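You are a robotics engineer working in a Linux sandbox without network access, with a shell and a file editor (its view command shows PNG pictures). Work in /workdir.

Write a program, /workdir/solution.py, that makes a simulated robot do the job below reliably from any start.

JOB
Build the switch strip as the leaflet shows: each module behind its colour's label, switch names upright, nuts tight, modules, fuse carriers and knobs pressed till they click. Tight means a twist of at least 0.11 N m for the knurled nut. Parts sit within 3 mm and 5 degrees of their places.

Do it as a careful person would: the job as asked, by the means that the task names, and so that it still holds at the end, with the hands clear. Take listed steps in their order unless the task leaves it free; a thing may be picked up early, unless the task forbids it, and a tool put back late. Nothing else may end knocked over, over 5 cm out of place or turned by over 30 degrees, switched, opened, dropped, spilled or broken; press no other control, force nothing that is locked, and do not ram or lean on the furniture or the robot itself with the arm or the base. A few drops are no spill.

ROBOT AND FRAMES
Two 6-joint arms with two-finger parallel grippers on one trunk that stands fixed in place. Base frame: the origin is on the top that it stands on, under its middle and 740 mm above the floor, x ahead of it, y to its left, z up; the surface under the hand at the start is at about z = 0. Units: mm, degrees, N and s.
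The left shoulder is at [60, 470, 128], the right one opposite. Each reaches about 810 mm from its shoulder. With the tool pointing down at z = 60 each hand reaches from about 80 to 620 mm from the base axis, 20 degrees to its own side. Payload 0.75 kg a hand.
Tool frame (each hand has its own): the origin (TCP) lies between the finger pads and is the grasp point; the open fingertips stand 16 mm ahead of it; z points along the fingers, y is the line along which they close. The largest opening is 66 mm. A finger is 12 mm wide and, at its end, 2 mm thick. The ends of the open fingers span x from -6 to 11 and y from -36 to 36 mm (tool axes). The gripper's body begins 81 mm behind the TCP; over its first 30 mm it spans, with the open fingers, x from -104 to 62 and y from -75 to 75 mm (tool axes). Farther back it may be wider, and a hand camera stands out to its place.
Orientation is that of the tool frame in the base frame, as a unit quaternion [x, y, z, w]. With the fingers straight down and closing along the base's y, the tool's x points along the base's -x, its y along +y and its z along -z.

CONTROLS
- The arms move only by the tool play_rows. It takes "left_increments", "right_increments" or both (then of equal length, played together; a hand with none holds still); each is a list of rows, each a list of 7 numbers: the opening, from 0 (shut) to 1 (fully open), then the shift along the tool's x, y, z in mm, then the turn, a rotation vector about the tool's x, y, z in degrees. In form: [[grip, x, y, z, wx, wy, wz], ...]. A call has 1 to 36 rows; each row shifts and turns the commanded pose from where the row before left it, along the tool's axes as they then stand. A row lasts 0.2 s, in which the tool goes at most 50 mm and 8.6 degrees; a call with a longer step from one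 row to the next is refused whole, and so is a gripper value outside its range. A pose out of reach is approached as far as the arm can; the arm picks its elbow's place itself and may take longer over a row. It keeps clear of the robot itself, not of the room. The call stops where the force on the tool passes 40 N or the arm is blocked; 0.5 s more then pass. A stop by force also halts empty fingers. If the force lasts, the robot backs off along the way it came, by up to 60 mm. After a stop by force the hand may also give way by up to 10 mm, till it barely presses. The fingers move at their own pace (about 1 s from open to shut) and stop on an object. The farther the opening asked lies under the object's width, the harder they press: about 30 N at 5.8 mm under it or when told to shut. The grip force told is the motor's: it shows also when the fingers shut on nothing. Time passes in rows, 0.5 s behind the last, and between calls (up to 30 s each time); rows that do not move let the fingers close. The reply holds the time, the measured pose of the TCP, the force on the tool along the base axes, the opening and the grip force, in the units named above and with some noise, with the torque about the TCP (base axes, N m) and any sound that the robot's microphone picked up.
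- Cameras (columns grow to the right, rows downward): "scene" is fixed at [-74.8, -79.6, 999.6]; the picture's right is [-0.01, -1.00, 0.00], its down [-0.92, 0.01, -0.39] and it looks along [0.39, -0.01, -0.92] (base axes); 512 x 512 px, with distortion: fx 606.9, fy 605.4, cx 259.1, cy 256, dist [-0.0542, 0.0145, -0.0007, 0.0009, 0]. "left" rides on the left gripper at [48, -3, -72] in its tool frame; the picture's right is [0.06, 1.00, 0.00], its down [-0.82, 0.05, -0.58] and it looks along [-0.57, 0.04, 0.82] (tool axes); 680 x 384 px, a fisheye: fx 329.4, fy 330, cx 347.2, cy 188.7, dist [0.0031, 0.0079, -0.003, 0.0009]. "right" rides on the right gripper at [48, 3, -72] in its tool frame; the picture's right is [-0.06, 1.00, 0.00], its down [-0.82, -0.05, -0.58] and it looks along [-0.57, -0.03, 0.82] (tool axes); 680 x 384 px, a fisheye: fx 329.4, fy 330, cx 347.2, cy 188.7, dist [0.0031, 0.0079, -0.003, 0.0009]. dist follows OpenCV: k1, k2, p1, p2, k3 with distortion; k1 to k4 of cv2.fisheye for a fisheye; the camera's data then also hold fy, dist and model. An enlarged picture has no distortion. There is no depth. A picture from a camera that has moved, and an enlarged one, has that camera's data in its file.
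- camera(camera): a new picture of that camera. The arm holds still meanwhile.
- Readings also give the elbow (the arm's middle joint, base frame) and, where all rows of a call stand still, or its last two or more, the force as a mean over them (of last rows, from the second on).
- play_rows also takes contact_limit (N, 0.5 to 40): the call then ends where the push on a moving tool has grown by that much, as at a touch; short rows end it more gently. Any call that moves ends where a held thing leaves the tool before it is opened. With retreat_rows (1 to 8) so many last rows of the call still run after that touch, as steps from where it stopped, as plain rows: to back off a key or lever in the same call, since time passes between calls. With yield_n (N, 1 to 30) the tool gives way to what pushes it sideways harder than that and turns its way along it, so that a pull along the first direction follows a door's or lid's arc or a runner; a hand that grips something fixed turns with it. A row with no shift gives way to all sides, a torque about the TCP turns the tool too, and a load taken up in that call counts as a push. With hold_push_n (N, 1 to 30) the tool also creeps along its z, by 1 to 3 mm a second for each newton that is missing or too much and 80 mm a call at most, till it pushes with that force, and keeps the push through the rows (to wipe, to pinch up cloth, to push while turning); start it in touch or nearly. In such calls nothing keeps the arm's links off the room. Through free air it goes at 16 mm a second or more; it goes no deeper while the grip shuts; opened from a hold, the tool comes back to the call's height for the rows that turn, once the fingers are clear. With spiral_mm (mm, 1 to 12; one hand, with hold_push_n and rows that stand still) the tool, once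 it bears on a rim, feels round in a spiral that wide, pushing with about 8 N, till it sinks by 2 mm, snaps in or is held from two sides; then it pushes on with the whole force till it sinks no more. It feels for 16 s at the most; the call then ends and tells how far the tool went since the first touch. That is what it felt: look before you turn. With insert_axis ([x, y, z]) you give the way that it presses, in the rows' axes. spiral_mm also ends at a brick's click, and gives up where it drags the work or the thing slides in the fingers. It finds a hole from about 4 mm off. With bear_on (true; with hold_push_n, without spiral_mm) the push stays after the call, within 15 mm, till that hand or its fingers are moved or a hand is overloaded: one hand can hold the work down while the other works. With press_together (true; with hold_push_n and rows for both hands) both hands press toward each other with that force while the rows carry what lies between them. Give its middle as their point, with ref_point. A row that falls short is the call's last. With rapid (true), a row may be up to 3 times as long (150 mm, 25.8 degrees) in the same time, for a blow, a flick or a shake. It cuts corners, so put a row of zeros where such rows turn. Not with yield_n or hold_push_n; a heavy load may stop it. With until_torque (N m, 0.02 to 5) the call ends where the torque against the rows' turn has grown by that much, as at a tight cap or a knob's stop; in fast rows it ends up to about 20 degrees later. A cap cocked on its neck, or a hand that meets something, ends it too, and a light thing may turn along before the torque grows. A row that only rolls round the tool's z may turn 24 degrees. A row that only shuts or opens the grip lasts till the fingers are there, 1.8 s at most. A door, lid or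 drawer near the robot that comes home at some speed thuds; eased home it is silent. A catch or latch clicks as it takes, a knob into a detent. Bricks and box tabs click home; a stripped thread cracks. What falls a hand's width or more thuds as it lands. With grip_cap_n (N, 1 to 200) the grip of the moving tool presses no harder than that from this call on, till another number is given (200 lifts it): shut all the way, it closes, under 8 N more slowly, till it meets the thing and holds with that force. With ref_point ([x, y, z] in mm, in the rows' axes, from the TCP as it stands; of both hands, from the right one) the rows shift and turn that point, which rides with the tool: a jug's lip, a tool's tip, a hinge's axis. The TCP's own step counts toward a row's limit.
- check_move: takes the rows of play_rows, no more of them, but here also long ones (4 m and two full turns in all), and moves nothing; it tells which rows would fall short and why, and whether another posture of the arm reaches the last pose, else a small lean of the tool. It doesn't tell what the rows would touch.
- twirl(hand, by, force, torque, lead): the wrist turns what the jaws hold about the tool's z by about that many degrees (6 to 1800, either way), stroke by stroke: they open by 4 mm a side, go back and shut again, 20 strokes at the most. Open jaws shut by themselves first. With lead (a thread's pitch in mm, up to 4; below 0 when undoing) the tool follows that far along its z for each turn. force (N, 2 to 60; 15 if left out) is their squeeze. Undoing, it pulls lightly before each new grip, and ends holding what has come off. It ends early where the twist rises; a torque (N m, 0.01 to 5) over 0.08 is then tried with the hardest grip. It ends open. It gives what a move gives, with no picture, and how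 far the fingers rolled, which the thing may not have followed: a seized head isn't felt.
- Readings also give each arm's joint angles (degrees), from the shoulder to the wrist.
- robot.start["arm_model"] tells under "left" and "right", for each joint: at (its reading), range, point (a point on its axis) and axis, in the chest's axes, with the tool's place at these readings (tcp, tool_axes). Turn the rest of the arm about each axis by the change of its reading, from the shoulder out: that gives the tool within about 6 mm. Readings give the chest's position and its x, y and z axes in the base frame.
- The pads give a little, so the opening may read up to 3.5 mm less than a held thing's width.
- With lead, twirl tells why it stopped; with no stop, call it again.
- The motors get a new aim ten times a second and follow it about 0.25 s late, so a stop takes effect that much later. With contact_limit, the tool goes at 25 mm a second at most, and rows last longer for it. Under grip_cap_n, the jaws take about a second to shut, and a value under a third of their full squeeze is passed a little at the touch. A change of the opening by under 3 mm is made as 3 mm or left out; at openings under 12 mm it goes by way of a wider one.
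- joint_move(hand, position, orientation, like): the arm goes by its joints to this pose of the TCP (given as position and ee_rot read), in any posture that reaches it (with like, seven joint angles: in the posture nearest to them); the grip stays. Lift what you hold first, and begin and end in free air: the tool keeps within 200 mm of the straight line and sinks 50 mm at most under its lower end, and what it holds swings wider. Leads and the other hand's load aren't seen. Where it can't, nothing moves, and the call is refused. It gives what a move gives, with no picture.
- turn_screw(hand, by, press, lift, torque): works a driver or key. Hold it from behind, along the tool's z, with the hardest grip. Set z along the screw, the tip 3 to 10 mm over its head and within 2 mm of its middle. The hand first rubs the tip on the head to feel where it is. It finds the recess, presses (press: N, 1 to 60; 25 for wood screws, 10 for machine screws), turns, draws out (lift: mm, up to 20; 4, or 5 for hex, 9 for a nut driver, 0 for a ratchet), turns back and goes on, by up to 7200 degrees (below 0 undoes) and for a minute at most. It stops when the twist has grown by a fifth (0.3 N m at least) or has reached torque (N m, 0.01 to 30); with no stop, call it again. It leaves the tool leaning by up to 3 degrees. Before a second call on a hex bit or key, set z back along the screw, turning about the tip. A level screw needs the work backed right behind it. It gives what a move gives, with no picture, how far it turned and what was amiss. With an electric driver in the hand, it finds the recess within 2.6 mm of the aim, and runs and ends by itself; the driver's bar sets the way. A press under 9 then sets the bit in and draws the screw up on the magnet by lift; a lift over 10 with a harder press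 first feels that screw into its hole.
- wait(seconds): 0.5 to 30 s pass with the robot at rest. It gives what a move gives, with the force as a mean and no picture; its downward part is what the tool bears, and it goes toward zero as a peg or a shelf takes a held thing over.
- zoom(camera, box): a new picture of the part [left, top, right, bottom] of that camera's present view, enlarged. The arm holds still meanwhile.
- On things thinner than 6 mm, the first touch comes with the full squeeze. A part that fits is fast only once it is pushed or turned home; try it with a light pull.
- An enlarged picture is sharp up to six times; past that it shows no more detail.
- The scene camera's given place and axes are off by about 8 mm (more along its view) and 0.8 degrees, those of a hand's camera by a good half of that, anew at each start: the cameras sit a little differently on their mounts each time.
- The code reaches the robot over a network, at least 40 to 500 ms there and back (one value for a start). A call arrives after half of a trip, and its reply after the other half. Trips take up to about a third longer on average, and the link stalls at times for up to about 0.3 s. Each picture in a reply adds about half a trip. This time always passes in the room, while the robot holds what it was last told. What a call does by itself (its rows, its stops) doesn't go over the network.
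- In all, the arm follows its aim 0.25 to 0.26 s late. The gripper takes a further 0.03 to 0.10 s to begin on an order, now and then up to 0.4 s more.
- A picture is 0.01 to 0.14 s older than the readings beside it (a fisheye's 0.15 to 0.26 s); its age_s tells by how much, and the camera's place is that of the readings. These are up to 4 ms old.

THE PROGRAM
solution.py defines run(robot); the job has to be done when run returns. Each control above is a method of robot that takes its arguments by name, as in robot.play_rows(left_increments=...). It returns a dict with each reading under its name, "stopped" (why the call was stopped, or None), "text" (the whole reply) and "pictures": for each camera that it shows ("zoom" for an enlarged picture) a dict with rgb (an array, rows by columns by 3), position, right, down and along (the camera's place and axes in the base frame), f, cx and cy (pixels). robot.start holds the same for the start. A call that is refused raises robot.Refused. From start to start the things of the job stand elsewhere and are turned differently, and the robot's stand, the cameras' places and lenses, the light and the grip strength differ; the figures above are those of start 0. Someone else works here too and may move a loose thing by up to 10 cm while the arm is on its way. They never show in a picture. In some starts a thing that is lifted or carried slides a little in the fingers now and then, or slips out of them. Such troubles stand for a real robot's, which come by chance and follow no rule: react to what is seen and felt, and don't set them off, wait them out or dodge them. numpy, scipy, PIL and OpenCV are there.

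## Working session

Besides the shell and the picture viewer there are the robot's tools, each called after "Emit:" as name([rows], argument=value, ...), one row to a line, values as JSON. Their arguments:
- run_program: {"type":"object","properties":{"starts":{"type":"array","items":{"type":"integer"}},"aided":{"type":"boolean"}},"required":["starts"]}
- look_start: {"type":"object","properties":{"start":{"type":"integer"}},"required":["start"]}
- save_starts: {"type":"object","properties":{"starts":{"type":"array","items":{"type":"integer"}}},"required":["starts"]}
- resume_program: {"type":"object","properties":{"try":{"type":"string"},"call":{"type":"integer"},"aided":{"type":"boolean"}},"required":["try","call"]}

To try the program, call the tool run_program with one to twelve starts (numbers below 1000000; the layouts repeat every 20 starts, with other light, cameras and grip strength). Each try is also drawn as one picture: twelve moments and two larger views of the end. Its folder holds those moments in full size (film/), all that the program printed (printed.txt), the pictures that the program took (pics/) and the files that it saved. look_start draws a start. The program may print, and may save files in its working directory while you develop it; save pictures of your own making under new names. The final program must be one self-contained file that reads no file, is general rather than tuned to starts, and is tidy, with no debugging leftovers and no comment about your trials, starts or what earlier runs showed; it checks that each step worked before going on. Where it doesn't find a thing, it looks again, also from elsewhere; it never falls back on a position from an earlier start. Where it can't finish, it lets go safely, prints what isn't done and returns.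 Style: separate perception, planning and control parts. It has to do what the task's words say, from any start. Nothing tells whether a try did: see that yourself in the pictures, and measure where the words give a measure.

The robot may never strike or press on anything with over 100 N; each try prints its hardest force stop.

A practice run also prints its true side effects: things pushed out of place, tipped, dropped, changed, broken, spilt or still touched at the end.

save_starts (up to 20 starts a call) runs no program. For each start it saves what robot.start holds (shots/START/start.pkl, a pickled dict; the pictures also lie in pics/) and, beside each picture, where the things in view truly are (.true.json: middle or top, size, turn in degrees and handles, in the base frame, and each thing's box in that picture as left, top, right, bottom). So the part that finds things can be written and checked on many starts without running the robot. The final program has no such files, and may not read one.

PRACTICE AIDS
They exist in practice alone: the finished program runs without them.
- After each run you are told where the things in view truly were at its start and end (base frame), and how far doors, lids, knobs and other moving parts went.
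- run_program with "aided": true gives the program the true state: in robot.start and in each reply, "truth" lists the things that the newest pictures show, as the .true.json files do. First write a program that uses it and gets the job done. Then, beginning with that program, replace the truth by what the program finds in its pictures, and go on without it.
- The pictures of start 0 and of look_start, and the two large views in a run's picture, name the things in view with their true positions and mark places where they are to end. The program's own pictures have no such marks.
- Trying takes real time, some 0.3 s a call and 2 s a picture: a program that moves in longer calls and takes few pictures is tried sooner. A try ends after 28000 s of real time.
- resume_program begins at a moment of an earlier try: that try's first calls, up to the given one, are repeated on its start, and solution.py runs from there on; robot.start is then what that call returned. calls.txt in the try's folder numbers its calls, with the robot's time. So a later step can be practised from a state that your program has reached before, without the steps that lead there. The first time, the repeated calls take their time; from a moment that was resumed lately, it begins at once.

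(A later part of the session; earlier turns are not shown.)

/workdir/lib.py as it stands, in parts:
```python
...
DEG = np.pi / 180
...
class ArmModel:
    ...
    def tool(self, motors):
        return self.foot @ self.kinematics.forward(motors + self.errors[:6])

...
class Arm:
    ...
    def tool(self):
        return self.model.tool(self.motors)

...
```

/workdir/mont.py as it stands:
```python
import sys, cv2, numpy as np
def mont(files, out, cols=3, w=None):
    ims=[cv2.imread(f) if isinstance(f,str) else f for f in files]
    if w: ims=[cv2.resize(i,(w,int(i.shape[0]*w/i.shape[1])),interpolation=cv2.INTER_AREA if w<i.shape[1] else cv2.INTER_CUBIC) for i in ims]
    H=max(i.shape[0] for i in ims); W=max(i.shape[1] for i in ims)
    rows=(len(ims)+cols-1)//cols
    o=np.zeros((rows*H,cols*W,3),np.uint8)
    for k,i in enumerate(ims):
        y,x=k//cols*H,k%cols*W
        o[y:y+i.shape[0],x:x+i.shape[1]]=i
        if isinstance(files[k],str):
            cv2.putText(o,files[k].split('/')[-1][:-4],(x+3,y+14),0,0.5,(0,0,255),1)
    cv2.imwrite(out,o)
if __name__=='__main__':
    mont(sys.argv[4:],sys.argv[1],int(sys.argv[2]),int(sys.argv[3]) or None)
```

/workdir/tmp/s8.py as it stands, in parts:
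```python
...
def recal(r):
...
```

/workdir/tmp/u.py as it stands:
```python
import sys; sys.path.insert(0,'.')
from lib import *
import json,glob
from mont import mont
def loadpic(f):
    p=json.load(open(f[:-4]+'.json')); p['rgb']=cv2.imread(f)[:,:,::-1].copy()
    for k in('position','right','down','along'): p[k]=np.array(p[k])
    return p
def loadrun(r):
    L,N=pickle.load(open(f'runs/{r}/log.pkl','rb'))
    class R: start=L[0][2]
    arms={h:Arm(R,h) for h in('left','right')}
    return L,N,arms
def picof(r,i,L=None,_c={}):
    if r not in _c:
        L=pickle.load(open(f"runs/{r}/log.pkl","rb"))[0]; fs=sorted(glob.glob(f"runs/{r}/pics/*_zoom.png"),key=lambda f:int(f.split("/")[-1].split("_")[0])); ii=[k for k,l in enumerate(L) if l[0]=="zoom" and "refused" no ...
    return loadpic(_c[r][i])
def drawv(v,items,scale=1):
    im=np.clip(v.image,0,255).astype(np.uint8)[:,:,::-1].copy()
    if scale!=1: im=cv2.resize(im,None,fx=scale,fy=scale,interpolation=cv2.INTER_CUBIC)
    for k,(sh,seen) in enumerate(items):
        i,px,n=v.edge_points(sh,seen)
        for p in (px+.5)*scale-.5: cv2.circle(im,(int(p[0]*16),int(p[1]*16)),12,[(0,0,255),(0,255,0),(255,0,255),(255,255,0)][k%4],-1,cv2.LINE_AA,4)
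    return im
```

Emit:
run_program(starts=[11,12,13,14,15,16,17,18,19], aided=true)

```text
start 11: the program ran to its end; ended at 110 s after 51 calls; force stops 0; side effects: none; picture: runs/010_start11/film.png
truly, at the start (base frame, mm): brass fascia middle [467.0, -112.0, 7.0], turned 86.0 degrees; red switch module middle [369.0, -331.0, 20.0], turned -115.0 degrees; yellow switch module middle [414.0, 87.0, 20.0], turned -61.0 degrees; blue switch module middle [140.0, 127.0, 12.0], turned -111.0 degrees; green switch module middle [233.0, 88.0, 12.0], turned 42.0 degrees; white pilot lamp middle [170.0, -167.0, 12.0], turned 140.0 degrees; orange fuse holder middle [507.0, 143.0, 12.0], turned -125.0 degrees; brown fuse holder middle [105.0, -317.0, 12.0], turned 144.0 degrees; black dimmer module middle [282.0, -350.0, 30.0], turned -67.0 degrees; teal dimmer module middle [362.0, 200.0, 30.0], turned -101.0 degrees; orange fuse carrier middle [275.0, -282.0, 14.0], turned -63.0 degrees; brown fuse carrier middle [280.0, -73.0, 14.0], turned -83.0 degrees; knurled nut middle [260.0, 15.0, 5.0], turned -92.0 degrees; knurled nut middle [301.0, -13.0, 5.0], turned -88.0 degrees; dimmer knob middle [232.0, -99.0, 9.0], turned -103.0 degrees; dimmer knob middle [299.0, -154.0, 9.0], turned -95.0 degrees
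truly, at the end (base frame, mm): brass fascia middle [467.0, -112.0, 7.0], turned 86.0 degrees; red switch module middle [369.0, -331.0, 20.0], turned -115.0 degrees; yellow switch module middle [414.0, 87.0, 20.0], turned -61.0 degrees; blue switch module middle [140.0, 127.0, 12.0], turned -111.0 degrees; green switch module middle [233.0, 88.0, 12.0], turned 42.0 degrees; white pilot lamp middle [170.0, -167.0, 12.0], turned 140.0 degrees; orange fuse holder middle [507.0, 143.0, 12.0], turned -125.0 degrees; brown fuse holder middle [105.0, -317.0, 12.0], turned 144.0 degrees; black dimmer module middle [282.0, -350.0, 30.0], turned -67.0 degrees; teal dimmer module middle [362.0, 200.0, 30.0], turned -101.0 degrees; orange fuse carrier middle [275.0, -282.0, 14.0], turned -63.0 degrees; brown fuse carrier middle [280.0, -73.0, 14.0], turned -83.0 degrees; knurled nut middle [260.0, 15.0, 5.0], turned -92.0 degrees; knurled nut middle [301.0, -13.0, 5.0], turned -88.0 degrees; dimmer knob middle [232.0, -99.0, 9.0], turned -103.0 degrees; dimmer knob middle [299.0, -154.0, 9.0], turned -95.0 degrees
r 0.92 806 l 0.88 720 [357.18 -97.77   0.  ] -89.79747512166486
cpu 4 ..........

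start 12: the program ran to its end; ended at 109 s after 51 calls; force stops 0; side effects: none; picture: runs/010_start12/film.png
truly, at the start (base frame, mm): brass fascia middle [448.0, 63.0, 7.0], turned -85.0 degrees; red switch module middle [325.0, -262.0, 20.0], turned -81.0 degrees; yellow switch module middle [238.0, 225.0, 20.0], turned -78.0 degrees; blue switch module middle [268.0, 333.0, 20.0], turned -94.0 degrees; green switch module middle [199.0, 143.0, 20.0], turned -68.0 degrees; white pilot lamp middle [184.0, -50.0, 12.0], turned -33.0 degrees; orange fuse holder middle [107.0, 49.0, 12.0], turned 141.0 degrees; brown fuse holder middle [496.0, -411.0, 12.0], turned 108.0 degrees; black dimmer module middle [125.0, -282.0, 12.0], turned 162.0 degrees; teal dimmer module middle [404.0, 312.0, 12.0], turned 75.0 degrees; orange fuse carrier middle [327.0, -196.0, 14.0], turned -106.0 degrees; brown fuse carrier middle [240.0, -99.0, 14.0], turned -89.0 degrees; knurled nut middle [213.0, 68.0, 5.0], turned -57.0 degrees; knurled nut middle [256.0, 21.0, 5.0], turned -130.0 degrees; dimmer knob middle [276.0, -52.0, 9.0], turned -82.0 degrees; dimmer knob middle [302.0, 39.0, 9.0], turned -92.0 degrees
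truly, at the end (base frame, mm): brass fascia middle [448.0, 63.0, 7.0], turned -85.0 degrees; red switch module middle [325.0, -262.0, 20.0], turned -81.0 degrees; yellow switch module middle [238.0, 225.0, 20.0], turned -78.0 degrees; blue switch module middle [268.0, 333.0, 20.0], turned -94.0 degrees; green switch module middle [199.0, 143.0, 20.0], turned -68.0 degrees; white pilot lamp middle [184.0, -50.0, 12.0], turned -33.0 degrees; orange fuse holder middle [107.0, 49.0, 12.0], turned 141.0 degrees; brown fuse holder middle [496.0, -411.0, 12.0], turned 108.0 degrees; black dimmer module middle [125.0, -282.0, 12.0], turned 162.0 degrees; teal dimmer module middle [404.0, 312.0, 12.0], turned 75.0 degrees; orange fuse carrier middle [327.0, -196.0, 14.0], turned -106.0 degrees; brown fuse carrier middle [240.0, -99.0, 14.0], turned -89.0 degrees; knurled nut middle [213.0, 68.0, 5.0], turned -57.0 degrees; knurled nut middle [256.0, 21.0, 5.0], turned -130.0 degrees; dimmer knob middle [276.0, -52.0, 9.0], turned -82.0 degrees; dimmer knob middle [302.0, 39.0, 9.0], turned -92.0 degrees
r 0.94 792 l 0.78 752 [349.09  -3.09  -0.  ] -90.6189461928498
cpu 4 ..........

start 13: the program ran to its end; ended at 119 s after 51 calls; force stops 0; side effects: none; picture: runs/010_start13/film.png
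truly, at the start (base frame, mm): brass fascia middle [410.0, -136.0, 7.0], turned -92.0 degrees; red switch module middle [343.0, -414.0, 20.0], turned -118.0 degrees; yellow switch module middle [345.0, 104.0, 12.0], turned -118.0 degrees; blue switch module middle [150.0, 178.0, 20.0], turned -115.0 degrees; green switch module middle [245.0, 84.0, 20.0], turned -107.0 degrees; white pilot lamp middle [120.0, -190.0, 12.0], turned -152.0 degrees; orange fuse holder middle [441.0, 152.0, 12.0], turned 57.0 degrees; brown fuse holder middle [379.0, -340.0, 12.0], turned -18.0 degrees; black dimmer module middle [232.0, -303.0, 30.0], turned -118.0 degrees; teal dimmer module middle [342.0, 174.0, 12.0], turned -164.0 degrees; orange fuse carrier middle [202.0, -218.0, 6.0], turned -38.0 degrees; brown fuse carrier middle [194.0, -88.0, 14.0], turned -106.0 degrees; knurled nut middle [225.0, -135.0, 5.0], turned -103.0 degrees; knurled nut middle [262.0, -90.0, 5.0], turned -108.0 degrees; dimmer knob middle [305.0, -215.0, 9.0], turned -85.0 degrees; dimmer knob middle [274.0, -138.0, 9.0], turned -69.0 degrees
truly, at the end (base frame, mm): brass fascia middle [410.0, -136.0, 7.0], turned -92.0 degrees; red switch module middle [343.0, -414.0, 20.0], turned -118.0 degrees; yellow switch module middle [345.0, 104.0, 12.0], turned -118.0 degrees; blue switch module middle [150.0, 178.0, 20.0], turned -115.0 degrees; green switch module middle [245.0, 84.0, 20.0], turned -107.0 degrees; white pilot lamp middle [120.0, -190.0, 12.0], turned -152.0 degrees; orange fuse holder middle [441.0, 152.0, 12.0], turned 57.0 degrees; brown fuse holder middle [379.0, -340.0, 12.0], turned -18.0 degrees; black dimmer module middle [232.0, -303.0, 30.0], turned -118.0 degrees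; teal dimmer module middle [342.0, 174.0, 12.0], turned -164.0 degrees; orange fuse carrier middle [202.0, -218.0, 6.0], turned -38.0 degrees; brown fuse carrier middle [194.0, -88.0, 14.0], turned -106.0 degrees; knurled nut middle [225.0, -135.0, 5.0], turned -103.0 degrees; knurled nut middle [262.0, -90.0, 5.0], turned -108.0 degrees; dimmer knob middle [305.0, -215.0, 9.0], turned -85.0 degrees; dimmer knob middle [274.0, -138.0, 9.0], turned -69.0 degrees
r 0.95 808 l 0.83 726 [348.74 -99.47   0.  ] -90.1205296727244
cpu 4 ..........

start 14: the program ran to its end; ended at 102 s after 51 calls; force stops 0; side effects: none; picture: runs/010_start14/film.png
truly, at the start (base frame, mm): brass fascia middle [393.0, 94.0, 7.0], turned -83.0 degrees; red switch module middle [392.0, -421.0, 20.0], turned -123.0 degrees; yellow switch module middle [279.0, 137.0, 20.0], turned -90.0 degrees; blue switch module middle [118.0, 85.0, 20.0], turned -112.0 degrees; green switch module middle [220.0, 43.0, 20.0], turned -123.0 degrees; white pilot lamp middle [455.0, -311.0, 12.0], turned 19.0 degrees; orange fuse holder middle [222.0, 196.0, 12.0], turned -177.0 degrees; brown fuse holder middle [431.0, -240.0, 12.0], turned 84.0 degrees; black dimmer module middle [228.0, -404.0, 30.0], turned -99.0 degrees; teal dimmer module middle [282.0, 201.0, 30.0], turned -85.0 degrees; orange fuse carrier middle [154.0, -259.0, 6.0], turned 29.0 degrees; brown fuse carrier middle [121.0, -126.0, 14.0], turned -77.0 degrees; knurled nut middle [340.0, -123.0, 5.0], turned -69.0 degrees; knurled nut middle [219.0, -13.0, 5.0], turned -129.0 degrees; dimmer knob middle [175.0, -120.0, 9.0], turned -104.0 degrees; dimmer knob middle [168.0, -33.0, 9.0], turned 76.0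 degrees
truly, at the end (base frame, mm): brass fascia middle [393.0, 94.0, 7.0], turned -83.0 degrees; red switch module middle [392.0, -421.0, 20.0], turned -123.0 degrees; yellow switch module middle [279.0, 137.0, 20.0], turned -90.0 degrees; blue switch module middle [118.0, 85.0, 20.0], turned -112.0 degrees; green switch module middle [220.0, 43.0, 20.0], turned -123.0 degrees; white pilot lamp middle [455.0, -311.0, 12.0], turned 19.0 degrees; orange fuse holder middle [222.0, 196.0, 12.0], turned -177.0 degrees; brown fuse holder middle [431.0, -240.0, 12.0], turned 84.0 degrees; black dimmer module middle [228.0, -404.0, 30.0], turned -99.0 degrees; teal dimmer module middle [282.0, 201.0, 30.0], turned -85.0 degrees; orange fuse carrier middle [154.0, -259.0, 6.0], turned 29.0 degrees; brown fuse carrier middle [121.0, -126.0, 14.0], turned -77.0 degrees; knurled nut middle [340.0, -123.0, 5.0], turned -69.0 degrees; knurled nut middle [219.0, -13.0, 5.0], turned -129.0 degrees; dimmer knob middle [175.0, -120.0, 9.0], turned -104.0 degrees; dimmer knob middle [168.0, -33.0, 9.0], turned 76.0 degrees
r 0.97 808 l 0.84 752 [ 297.43 -102.19   -0.  ] -91.06917099416943
cpu 4 ..........

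start 15: the program ran to its end; ended at 103 s after 51 calls; force stops 0; side effects: none; picture: runs/010_start15/film.png
truly, at the start (base frame, mm): brass fascia middle [447.0, -73.0, 7.0], turned 94.0 degrees; red switch module middle [436.0, -341.0, 20.0], turned -107.0 degrees; yellow switch module middle [252.0, 138.0, 20.0], turned -117.0 degrees; blue switch module middle [361.0, 142.0, 20.0], turned -107.0 degrees; green switch module middle [156.0, -24.0, 20.0], turned -87.0 degrees; white pilot lamp middle [190.0, -335.0, 12.0], turned 173.0 degrees; orange fuse holder middle [136.0, 193.0, 12.0], turned 169.0 degrees; brown fuse holder middle [133.0, -240.0, 12.0], turned -50.0 degrees; black dimmer module middle [283.0, -364.0, 30.0], turned -54.0 degrees; teal dimmer module middle [391.0, 244.0, 12.0], turned 111.0 degrees; orange fuse carrier middle [174.0, -116.0, 14.0], turned -106.0 degrees; brown fuse carrier middle [264.0, -212.0, 6.0], turned 43.0 degrees; knurled nut middle [297.0, -27.0, 5.0], turned -108.0 degrees; knurled nut middle [249.0, -49.0, 5.0], turned 76.0 degrees; dimmer knob middle [265.0, -148.0, 9.0], turned -112.0 degrees; dimmer knob middle [219.0, 0.0, 9.0], turned -170.0 degrees
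truly, at the end (base frame, mm): brass fascia middle [447.0, -73.0, 7.0], turned 94.0 degrees; red switch module middle [436.0, -341.0, 20.0], turned -107.0 degrees; yellow switch module middle [252.0, 138.0, 20.0], turned -117.0 degrees; blue switch module middle [361.0, 142.0, 20.0], turned -107.0 degrees; green switch module middle [156.0, -24.0, 20.0], turned -87.0 degrees; white pilot lamp middle [190.0, -335.0, 12.0], turned 173.0 degrees; orange fuse holder middle [136.0, 193.0, 12.0], turned 169.0 degrees; brown fuse holder middle [133.0, -240.0, 12.0], turned -50.0 degrees; black dimmer module middle [283.0, -364.0, 30.0], turned -54.0 degrees; teal dimmer module middle [391.0, 244.0, 12.0], turned 111.0 degrees; orange fuse carrier middle [174.0, -116.0, 14.0], turned -106.0 degrees; brown fuse carrier middle [264.0, -212.0, 6.0], turned 43.0 degrees; knurled nut middle [297.0, -27.0, 5.0], turned -108.0 degrees; knurled nut middle [249.0, -49.0, 5.0], turned 76.0 degrees; dimmer knob middle [265.0, -148.0, 9.0], turned -112.0 degrees; dimmer knob middle [219.0, 0.0, 9.0], turned -170.0 degrees
r 0.94 808 l 0.79 720 [355.52 -94.49   0.  ] -89.32086402266305
cpu 4 ..........

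start 16: the program ran to its end; ended at 99 s after 51 calls; force stops 0; side effects: none; picture: runs/010_start16/film.png
truly, at the start (base frame, mm): brass fascia middle [405.0, 43.0, 7.0], turned -79.0 degrees; red switch module middle [341.0, -256.0, 20.0], turned -126.0 degrees; yellow switch module middle [294.0, 214.0, 20.0], turned -102.0 degrees; blue switch module middle [118.0, 120.0, 12.0], turned -95.0 degrees; green switch module middle [113.0, 5.0, 20.0], turned -103.0 degrees; white pilot lamp middle [238.0, -420.0, 12.0], turned -100.0 degrees; orange fuse holder middle [210.0, 100.0, 12.0], turned 164.0 degrees; brown fuse holder middle [136.0, -352.0, 12.0], turned 62.0 degrees; black dimmer module middle [277.0, -272.0, 30.0], turned -113.0 degrees; teal dimmer module middle [355.0, 239.0, 30.0], turned -82.0 degrees; orange fuse carrier middle [61.0, -150.0, 6.0], turned 105.0 degrees; brown fuse carrier middle [189.0, -194.0, 6.0], turned -49.0 degrees; knurled nut middle [221.0, 44.0, 5.0], turned -77.0 degrees; knurled nut middle [208.0, -49.0, 5.0], turned -161.0 degrees; dimmer knob middle [239.0, -99.0, 9.0], turned -105.0 degrees; dimmer knob middle [134.0, -115.0, 9.0], turned 93.0 degrees
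truly, at the end (base frame, mm): brass fascia middle [405.0, 43.0, 7.0], turned -79.0 degrees; red switch module middle [341.0, -256.0, 20.0], turned -126.0 degrees; yellow switch module middle [294.0, 214.0, 20.0], turned -102.0 degrees; blue switch module middle [118.0, 120.0, 12.0], turned -95.0 degrees; green switch module middle [113.0, 5.0, 20.0], turned -103.0 degrees; white pilot lamp middle [238.0, -420.0, 12.0], turned -100.0 degrees; orange fuse holder middle [210.0, 100.0, 12.0], turned 164.0 degrees; brown fuse holder middle [136.0, -352.0, 12.0], turned 62.0 degrees; black dimmer module middle [277.0, -272.0, 30.0], turned -113.0 degrees; teal dimmer module middle [355.0, 239.0, 30.0], turned -82.0 degrees; orange fuse carrier middle [61.0, -150.0, 6.0], turned 105.0 degrees; brown fuse carrier middle [189.0, -194.0, 6.0], turned -49.0 degrees; knurled nut middle [221.0, 44.0, 5.0], turned -77.0 degrees; knurled nut middle [208.0, -49.0, 5.0], turned -161.0 degrees; dimmer knob middle [239.0, -99.0, 9.0], turned -105.0 degrees; dimmer knob middle [134.0, -115.0, 9.0], turned 93.0 degrees
r 0.97 808 l 0.9 752 [301.26 -51.66   0.  ] -90.52309995949001
cpu 4 ..........

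start 17: the program ran to its end; ended at 98 s after 51 calls; force stops 0; side effects: none; picture: runs/010_start17/film.png
truly, at the start (base frame, mm): brass fascia middle [377.0, 59.0, 7.0], turned -91.0 degrees; red switch module middle [212.0, -161.0, 12.0], turned 132.0 degrees; yellow switch module middle [340.0, 284.0, 12.0], turned -38.0 degrees; blue switch module middle [224.0, 327.0, 20.0], turned -123.0 degrees; green switch module middle [87.0, 105.0, 12.0], turned 27.0 degrees; white pilot lamp middle [279.0, -247.0, 12.0], turned 134.0 degrees; orange fuse holder middle [196.0, 218.0, 12.0], turned -22.0 degrees; brown fuse holder middle [94.0, -323.0, 12.0], turned -111.0 degrees; black dimmer module middle [78.0, -223.0, 30.0], turned -92.0 degrees; teal dimmer module middle [344.0, 368.0, 30.0], turned -54.0 degrees; orange fuse carrier middle [350.0, -156.0, 14.0], turned -106.0 degrees; brown fuse carrier middle [223.0, -55.0, 6.0], turned 135.0 degrees; knurled nut middle [145.0, 81.0, 5.0], turned -76.0 degrees; knurled nut middle [201.0, 123.0, 5.0], turned -105.0 degrees; dimmer knob middle [207.0, 8.0, 9.0], turned 74.0 degrees; dimmer knob middle [151.0, 33.0, 9.0], turned -68.0 degrees
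truly, at the end (base frame, mm): brass fascia middle [377.0, 59.0, 7.0], turned -91.0 degrees; red switch module middle [212.0, -161.0, 12.0], turned 132.0 degrees; yellow switch module middle [340.0, 284.0, 12.0], turned -38.0 degrees; blue switch module middle [224.0, 327.0, 20.0], turned -123.0 degrees; green switch module middle [87.0, 105.0, 12.0], turned 27.0 degrees; white pilot lamp middle [279.0, -247.0, 12.0], turned 134.0 degrees; orange fuse holder middle [196.0, 218.0, 12.0], turned -22.0 degrees; brown fuse holder middle [94.0, -323.0, 12.0], turned -111.0 degrees; black dimmer module middle [78.0, -223.0, 30.0], turned -92.0 degrees; teal dimmer module middle [344.0, 368.0, 30.0], turned -54.0 degrees; orange fuse carrier middle [350.0, -156.0, 14.0], turned -106.0 degrees; brown fuse carrier middle [223.0, -55.0, 6.0], turned 135.0 degrees; knurled nut middle [145.0, 81.0, 5.0], turned -76.0 degrees; knurled nut middle [201.0, 123.0, 5.0], turned -105.0 degrees; dimmer knob middle [207.0, 8.0, 9.0], turned 74.0 degrees; dimmer knob middle [151.0, 33.0, 9.0], turned -68.0 degrees
r 0.98 770 l 0.87 750 [301.33  48.96   0.  ] -89.94781042048082
cpu 4 ..........

start 18: the program ran to its end; ended at 103 s after 51 calls; force stops 0; side effects: none; picture: runs/010_start18/film.png
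truly, at the start (base frame, mm): brass fascia middle [443.0, 32.0, 7.0], turned 93.0 degrees; red switch module middle [410.0, -403.0, 20.0], turned -55.0 degrees; yellow switch module middle [333.0, 61.0, 20.0], turned -97.0 degrees; blue switch module middle [209.0, 92.0, 20.0], turned -99.0 degrees; green switch module middle [254.0, 16.0, 12.0], turned -158.0 degrees; white pilot lamp middle [495.0, -493.0, 12.0], turned -159.0 degrees; orange fuse holder middle [73.0, -82.0, 12.0], turned 152.0 degrees; brown fuse holder middle [503.0, -400.0, 12.0], turned -81.0 degrees; black dimmer module middle [273.0, -406.0, 30.0], turned -76.0 degrees; teal dimmer module middle [326.0, 172.0, 12.0], turned 66.0 degrees; orange fuse carrier middle [343.0, -382.0, 6.0], turned -83.0 degrees; brown fuse carrier middle [239.0, -263.0, 14.0], turned -81.0 degrees; knurled nut middle [225.0, -96.0, 5.0], turned -92.0 degrees; knurled nut middle [310.0, -84.0, 5.0], turned -98.0 degrees; dimmer knob middle [290.0, -185.0, 9.0], turned -118.0 degrees; dimmer knob middle [237.0, -205.0, 9.0], turned 67.0 degrees
truly, at the end (base frame, mm): brass fascia middle [443.0, 32.0, 7.0], turned 93.0 degrees; red switch module middle [410.0, -403.0, 20.0], turned -55.0 degrees; yellow switch module middle [333.0, 61.0, 20.0], turned -97.0 degrees; blue switch module middle [209.0, 92.0, 20.0], turned -99.0 degrees; green switch module middle [254.0, 16.0, 12.0], turned -158.0 degrees; white pilot lamp middle [495.0, -493.0, 12.0], turned -159.0 degrees; orange fuse holder middle [73.0, -82.0, 12.0], turned 152.0 degrees; brown fuse holder middle [503.0, -400.0, 12.0], turned -81.0 degrees; black dimmer module middle [273.0, -406.0, 30.0], turned -76.0 degrees; teal dimmer module middle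 [326.0, 172.0, 12.0], turned 66.0 degrees; orange fuse carrier middle [343.0, -382.0, 6.0], turned -83.0 degrees; brown fuse carrier middle [239.0, -263.0, 14.0], turned -81.0 degrees; knurled nut middle [225.0, -96.0, 5.0], turned -92.0 degrees; knurled nut middle [310.0, -84.0, 5.0], turned -98.0 degrees; dimmer knob middle [290.0, -185.0, 9.0], turned -118.0 degrees; dimmer knob middle [237.0, -205.0, 9.0], turned 67.0 degrees
r 0.93 794 l 0.87 726 [ 350.45 -152.16    0.  ] -90.6221902799534
cpu 4 ..........

start 19: the program ran to its end; ended at 109 s after 51 calls; force stops 0; side effects: none; picture: runs/010_start19/film.png
truly, at the start (base frame, mm): brass fascia middle [449.0, -168.0, 7.0], turned -75.0 degrees; red switch module middle [300.0, -403.0, 12.0], turned -107.0 degrees; yellow switch module middle [243.0, 109.0, 20.0], turned -99.0 degrees; blue switch module middle [313.0, 188.0, 20.0], turned -123.0 degrees; green switch module middle [219.0, -65.0, 20.0], turned -58.0 degrees; white pilot lamp middle [398.0, -422.0, 12.0], turned -173.0 degrees; orange fuse holder middle [502.0, 221.0, 12.0], turned -45.0 degrees; brown fuse holder middle [317.0, -272.0, 12.0], turned 177.0 degrees; black dimmer module middle [193.0, -355.0, 12.0], turned 136.0 degrees; teal dimmer module middle [420.0, 127.0, 30.0], turned -79.0 degrees; orange fuse carrier middle [221.0, -248.0, 14.0], turned -78.0 degrees; brown fuse carrier middle [288.0, -200.0, 14.0], turned -88.0 degrees; knurled nut middle [273.0, 25.0, 5.0], turned -73.0 degrees; knurled nut middle [282.0, -53.0, 5.0], turned -117.0 degrees; dimmer knob middle [287.0, -130.0, 9.0], turned -171.0 degrees; dimmer knob middle [173.0, -158.0, 9.0], turned 34.0 degrees
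truly, at the end (base frame, mm): brass fascia middle [449.0, -168.0, 7.0], turned -75.0 degrees; red switch module middle [300.0, -403.0, 12.0], turned -107.0 degrees; yellow switch module middle [243.0, 109.0, 20.0], turned -99.0 degrees; blue switch module middle [313.0, 188.0, 20.0], turned -123.0 degrees; green switch module middle [219.0, -65.0, 20.0], turned -58.0 degrees; white pilot lamp middle [398.0, -422.0, 12.0], turned -173.0 degrees; orange fuse holder middle [502.0, 221.0, 12.0], turned -45.0 degrees; brown fuse holder middle [317.0, -272.0, 12.0], turned 177.0 degrees; black dimmer module middle [193.0, -355.0, 12.0], turned 136.0 degrees; teal dimmer module middle [420.0, 127.0, 30.0], turned -79.0 degrees; orange fuse carrier middle [221.0, -248.0, 14.0], turned -78.0 degrees; brown fuse carrier middle [288.0, -200.0, 14.0], turned -88.0 degrees; knurled nut middle [273.0, 25.0, 5.0], turned -73.0 degrees; knurled nut middle [282.0, -53.0, 5.0], turned -117.0 degrees; dimmer knob middle [287.0, -130.0, 9.0], turned -171.0 degrees; dimmer knob middle [173.0, -158.0, 9.0], turned 34.0 degrees
r 0.96 806 l 0.77 728 [355.94 -99.19   0.  ] -89.82444515741986
cpu 4 ..........
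```

```bash
cd /workdir
cat > tmp/cache.py <<'E'
import sys; sys.path.insert(0,'tmp')
from u import *
from s8 import recal
import io,contextlib
out={}
for s in range(20):
    r=f'007_start{s}' if s<2 else f'009_start{s}' if s<11 else f'010_start{s}'
    if s<2:
        with contextlib.redirect_stdout(io.StringIO()): L,N,arms,cal=recal(r)
        F=cal.frame
    else:
        L,N,arms=loadrun(r); end=[n for n in N if n[1]=='end'][0]; F=end[3]
        for h in arms: arms[h].model.errors=end[2][h][0]
        print(s,[round(n[3],2) for n in N if n[1]=='cal'],np.abs([n[6] for n in N if n[1]=='cal']).max(0))
    out[s]=dict(run=r,frame=F,truth=L[0][2]['truth'],errors={h:a.model.errors for h,a in arms.items()},pics=[(n[2],n[3],n[0],arms[n[3]].model.tool(n[4]),arms[n[3]].model.mount,n[5]) for n in N if n[1]=='pic'])
pickle.dump(out,open('tmp/survey.pkl','wb'))
E=np.array([e for o in out.values() for e in o['errors'].values()]); print(E[:,:6].std(0)/DEG,E[:,6:9].std(0),E[:,9:12].std(0)/DEG,E[:,12:15].std(0),E[:,15:].std(0)/DEG)
ims=[]
for s in range(20):
    p=[p for p in out[s]['pics'] if p[0]=='survey'][1 if s%2 else 5]; ims.append(picof(out[s]['run'],p[2])['rgb'][:400,:,::-1])
mont(ims,'tmp/a.png',4,480)
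E
python3 tmp/cache.py
```

```text
2 [0.97, 0.99, 0.83, 0.99, 0.97, 0.98, 0.99, 0.99, 0.99, 0.97] [0.17 0.14 0.14 0.12 0.11 0.09]
3 [0.98, 1.0, 0.8, 0.99, 0.97, 0.98, 0.99, 0.99, 0.99, 0.93] [0.25 0.2  0.19 0.11 0.12 0.06]
4 [0.96, 0.99, 0.8, 0.99, 0.92, 0.97, 0.99, 0.98, 0.99, 0.97] [0.29 0.16 0.23 0.14 0.09 0.05]
5 [0.97, 0.99, 0.79, 0.99, 0.97, 0.95, 0.99, 0.98, 0.99, 0.97] [0.11 0.15 0.14 0.1  0.07 0.05]
6 [0.97, 0.99, 0.82, 0.99, 0.96, 0.97, 0.99, 0.99, 0.99, 0.91] [0.13 0.08 0.18 0.07 0.09 0.02]
7 [0.98, 0.99, 0.86, 0.99, 0.97, 0.97, 0.99, 0.99, 0.99, 0.95] [0.18 0.15 0.28 0.11 0.09 0.04]
8 [0.97, 0.99, 0.86, 0.99, 0.96, 0.97, 0.99, 0.98, 0.99, 0.88] [0.09 0.14 0.15 0.14 0.1  0.06]
9 [0.98, 0.99, 0.78, 0.99, 0.97, 0.98, 0.99, 0.99, 0.99, 0.93] [0.17 0.25 0.22 0.13 0.12 0.09]
10 [0.96, 0.99, 0.8, 0.99, 0.89, 0.96, 0.99, 0.99, 0.99, 0.93] [0.15 0.24 0.18 0.13 0.16 0.05]
11 [0.95, 0.99, 0.77, 0.99, 0.98, 0.98, 0.99, 0.98, 0.98, 0.97] [0.18 0.12 0.22 0.16 0.1  0.06]
12 [0.97, 0.99, 0.98, 0.99, 0.91, 0.98, 0.99, 0.99, 0.99, 0.9] [0.22 0.19 0.26 0.1  0.11 0.05]
13 [0.96, 0.99, 0.77, 0.99, 0.97, 0.97, 0.99, 0.99, 0.99, 0.97] [0.2  0.12 0.13 0.12 0.04 0.04]
14 [0.97, 0.99, 0.83, 0.99, 0.91, 0.97, 0.99, 0.98, 0.99, 0.91] [0.26 0.18 0.26 0.2  0.09 0.05]
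15 [0.98, 0.99, 0.87, 0.99, 0.97, 0.98, 0.99, 0.99, 0.99, 0.93] [0.21 0.21 0.44 0.1  0.15 0.04]
16 [0.93, 0.99, 0.76, 0.99, 0.95, 0.95, 0.99, 0.78, 0.99, 0.97] [0.14 0.15 0.13 0.22 0.07 0.04]
17 [0.97, 0.99, 0.88, 0.99, 0.89, 0.98, 0.99, 0.87, 0.99, 0.92] [0.22 0.09 0.29 0.11 0.11 0.06]
18 [0.96, 0.99, 0.77, 0.99, 0.97, 0.97, 0.96, 0.97, 0.99, 0.91] [0.16 0.16 0.29 0.21 0.04 0.1 ]
19 [0.96, 0.99, 0.82, 0.99, 0.97, 0.98, 0.99, 0.99, 0.99, 0.92] [0.08 0.23 0.22 0.18 0.11 0.04]
[0.72 0.21 0.26 1.93 1.49 2.14] [0.31 1.61 0.61] [0.17 0.27 0.  ] [2.45 2.35 5.5 ] [0.23 0.23 0.17]
```

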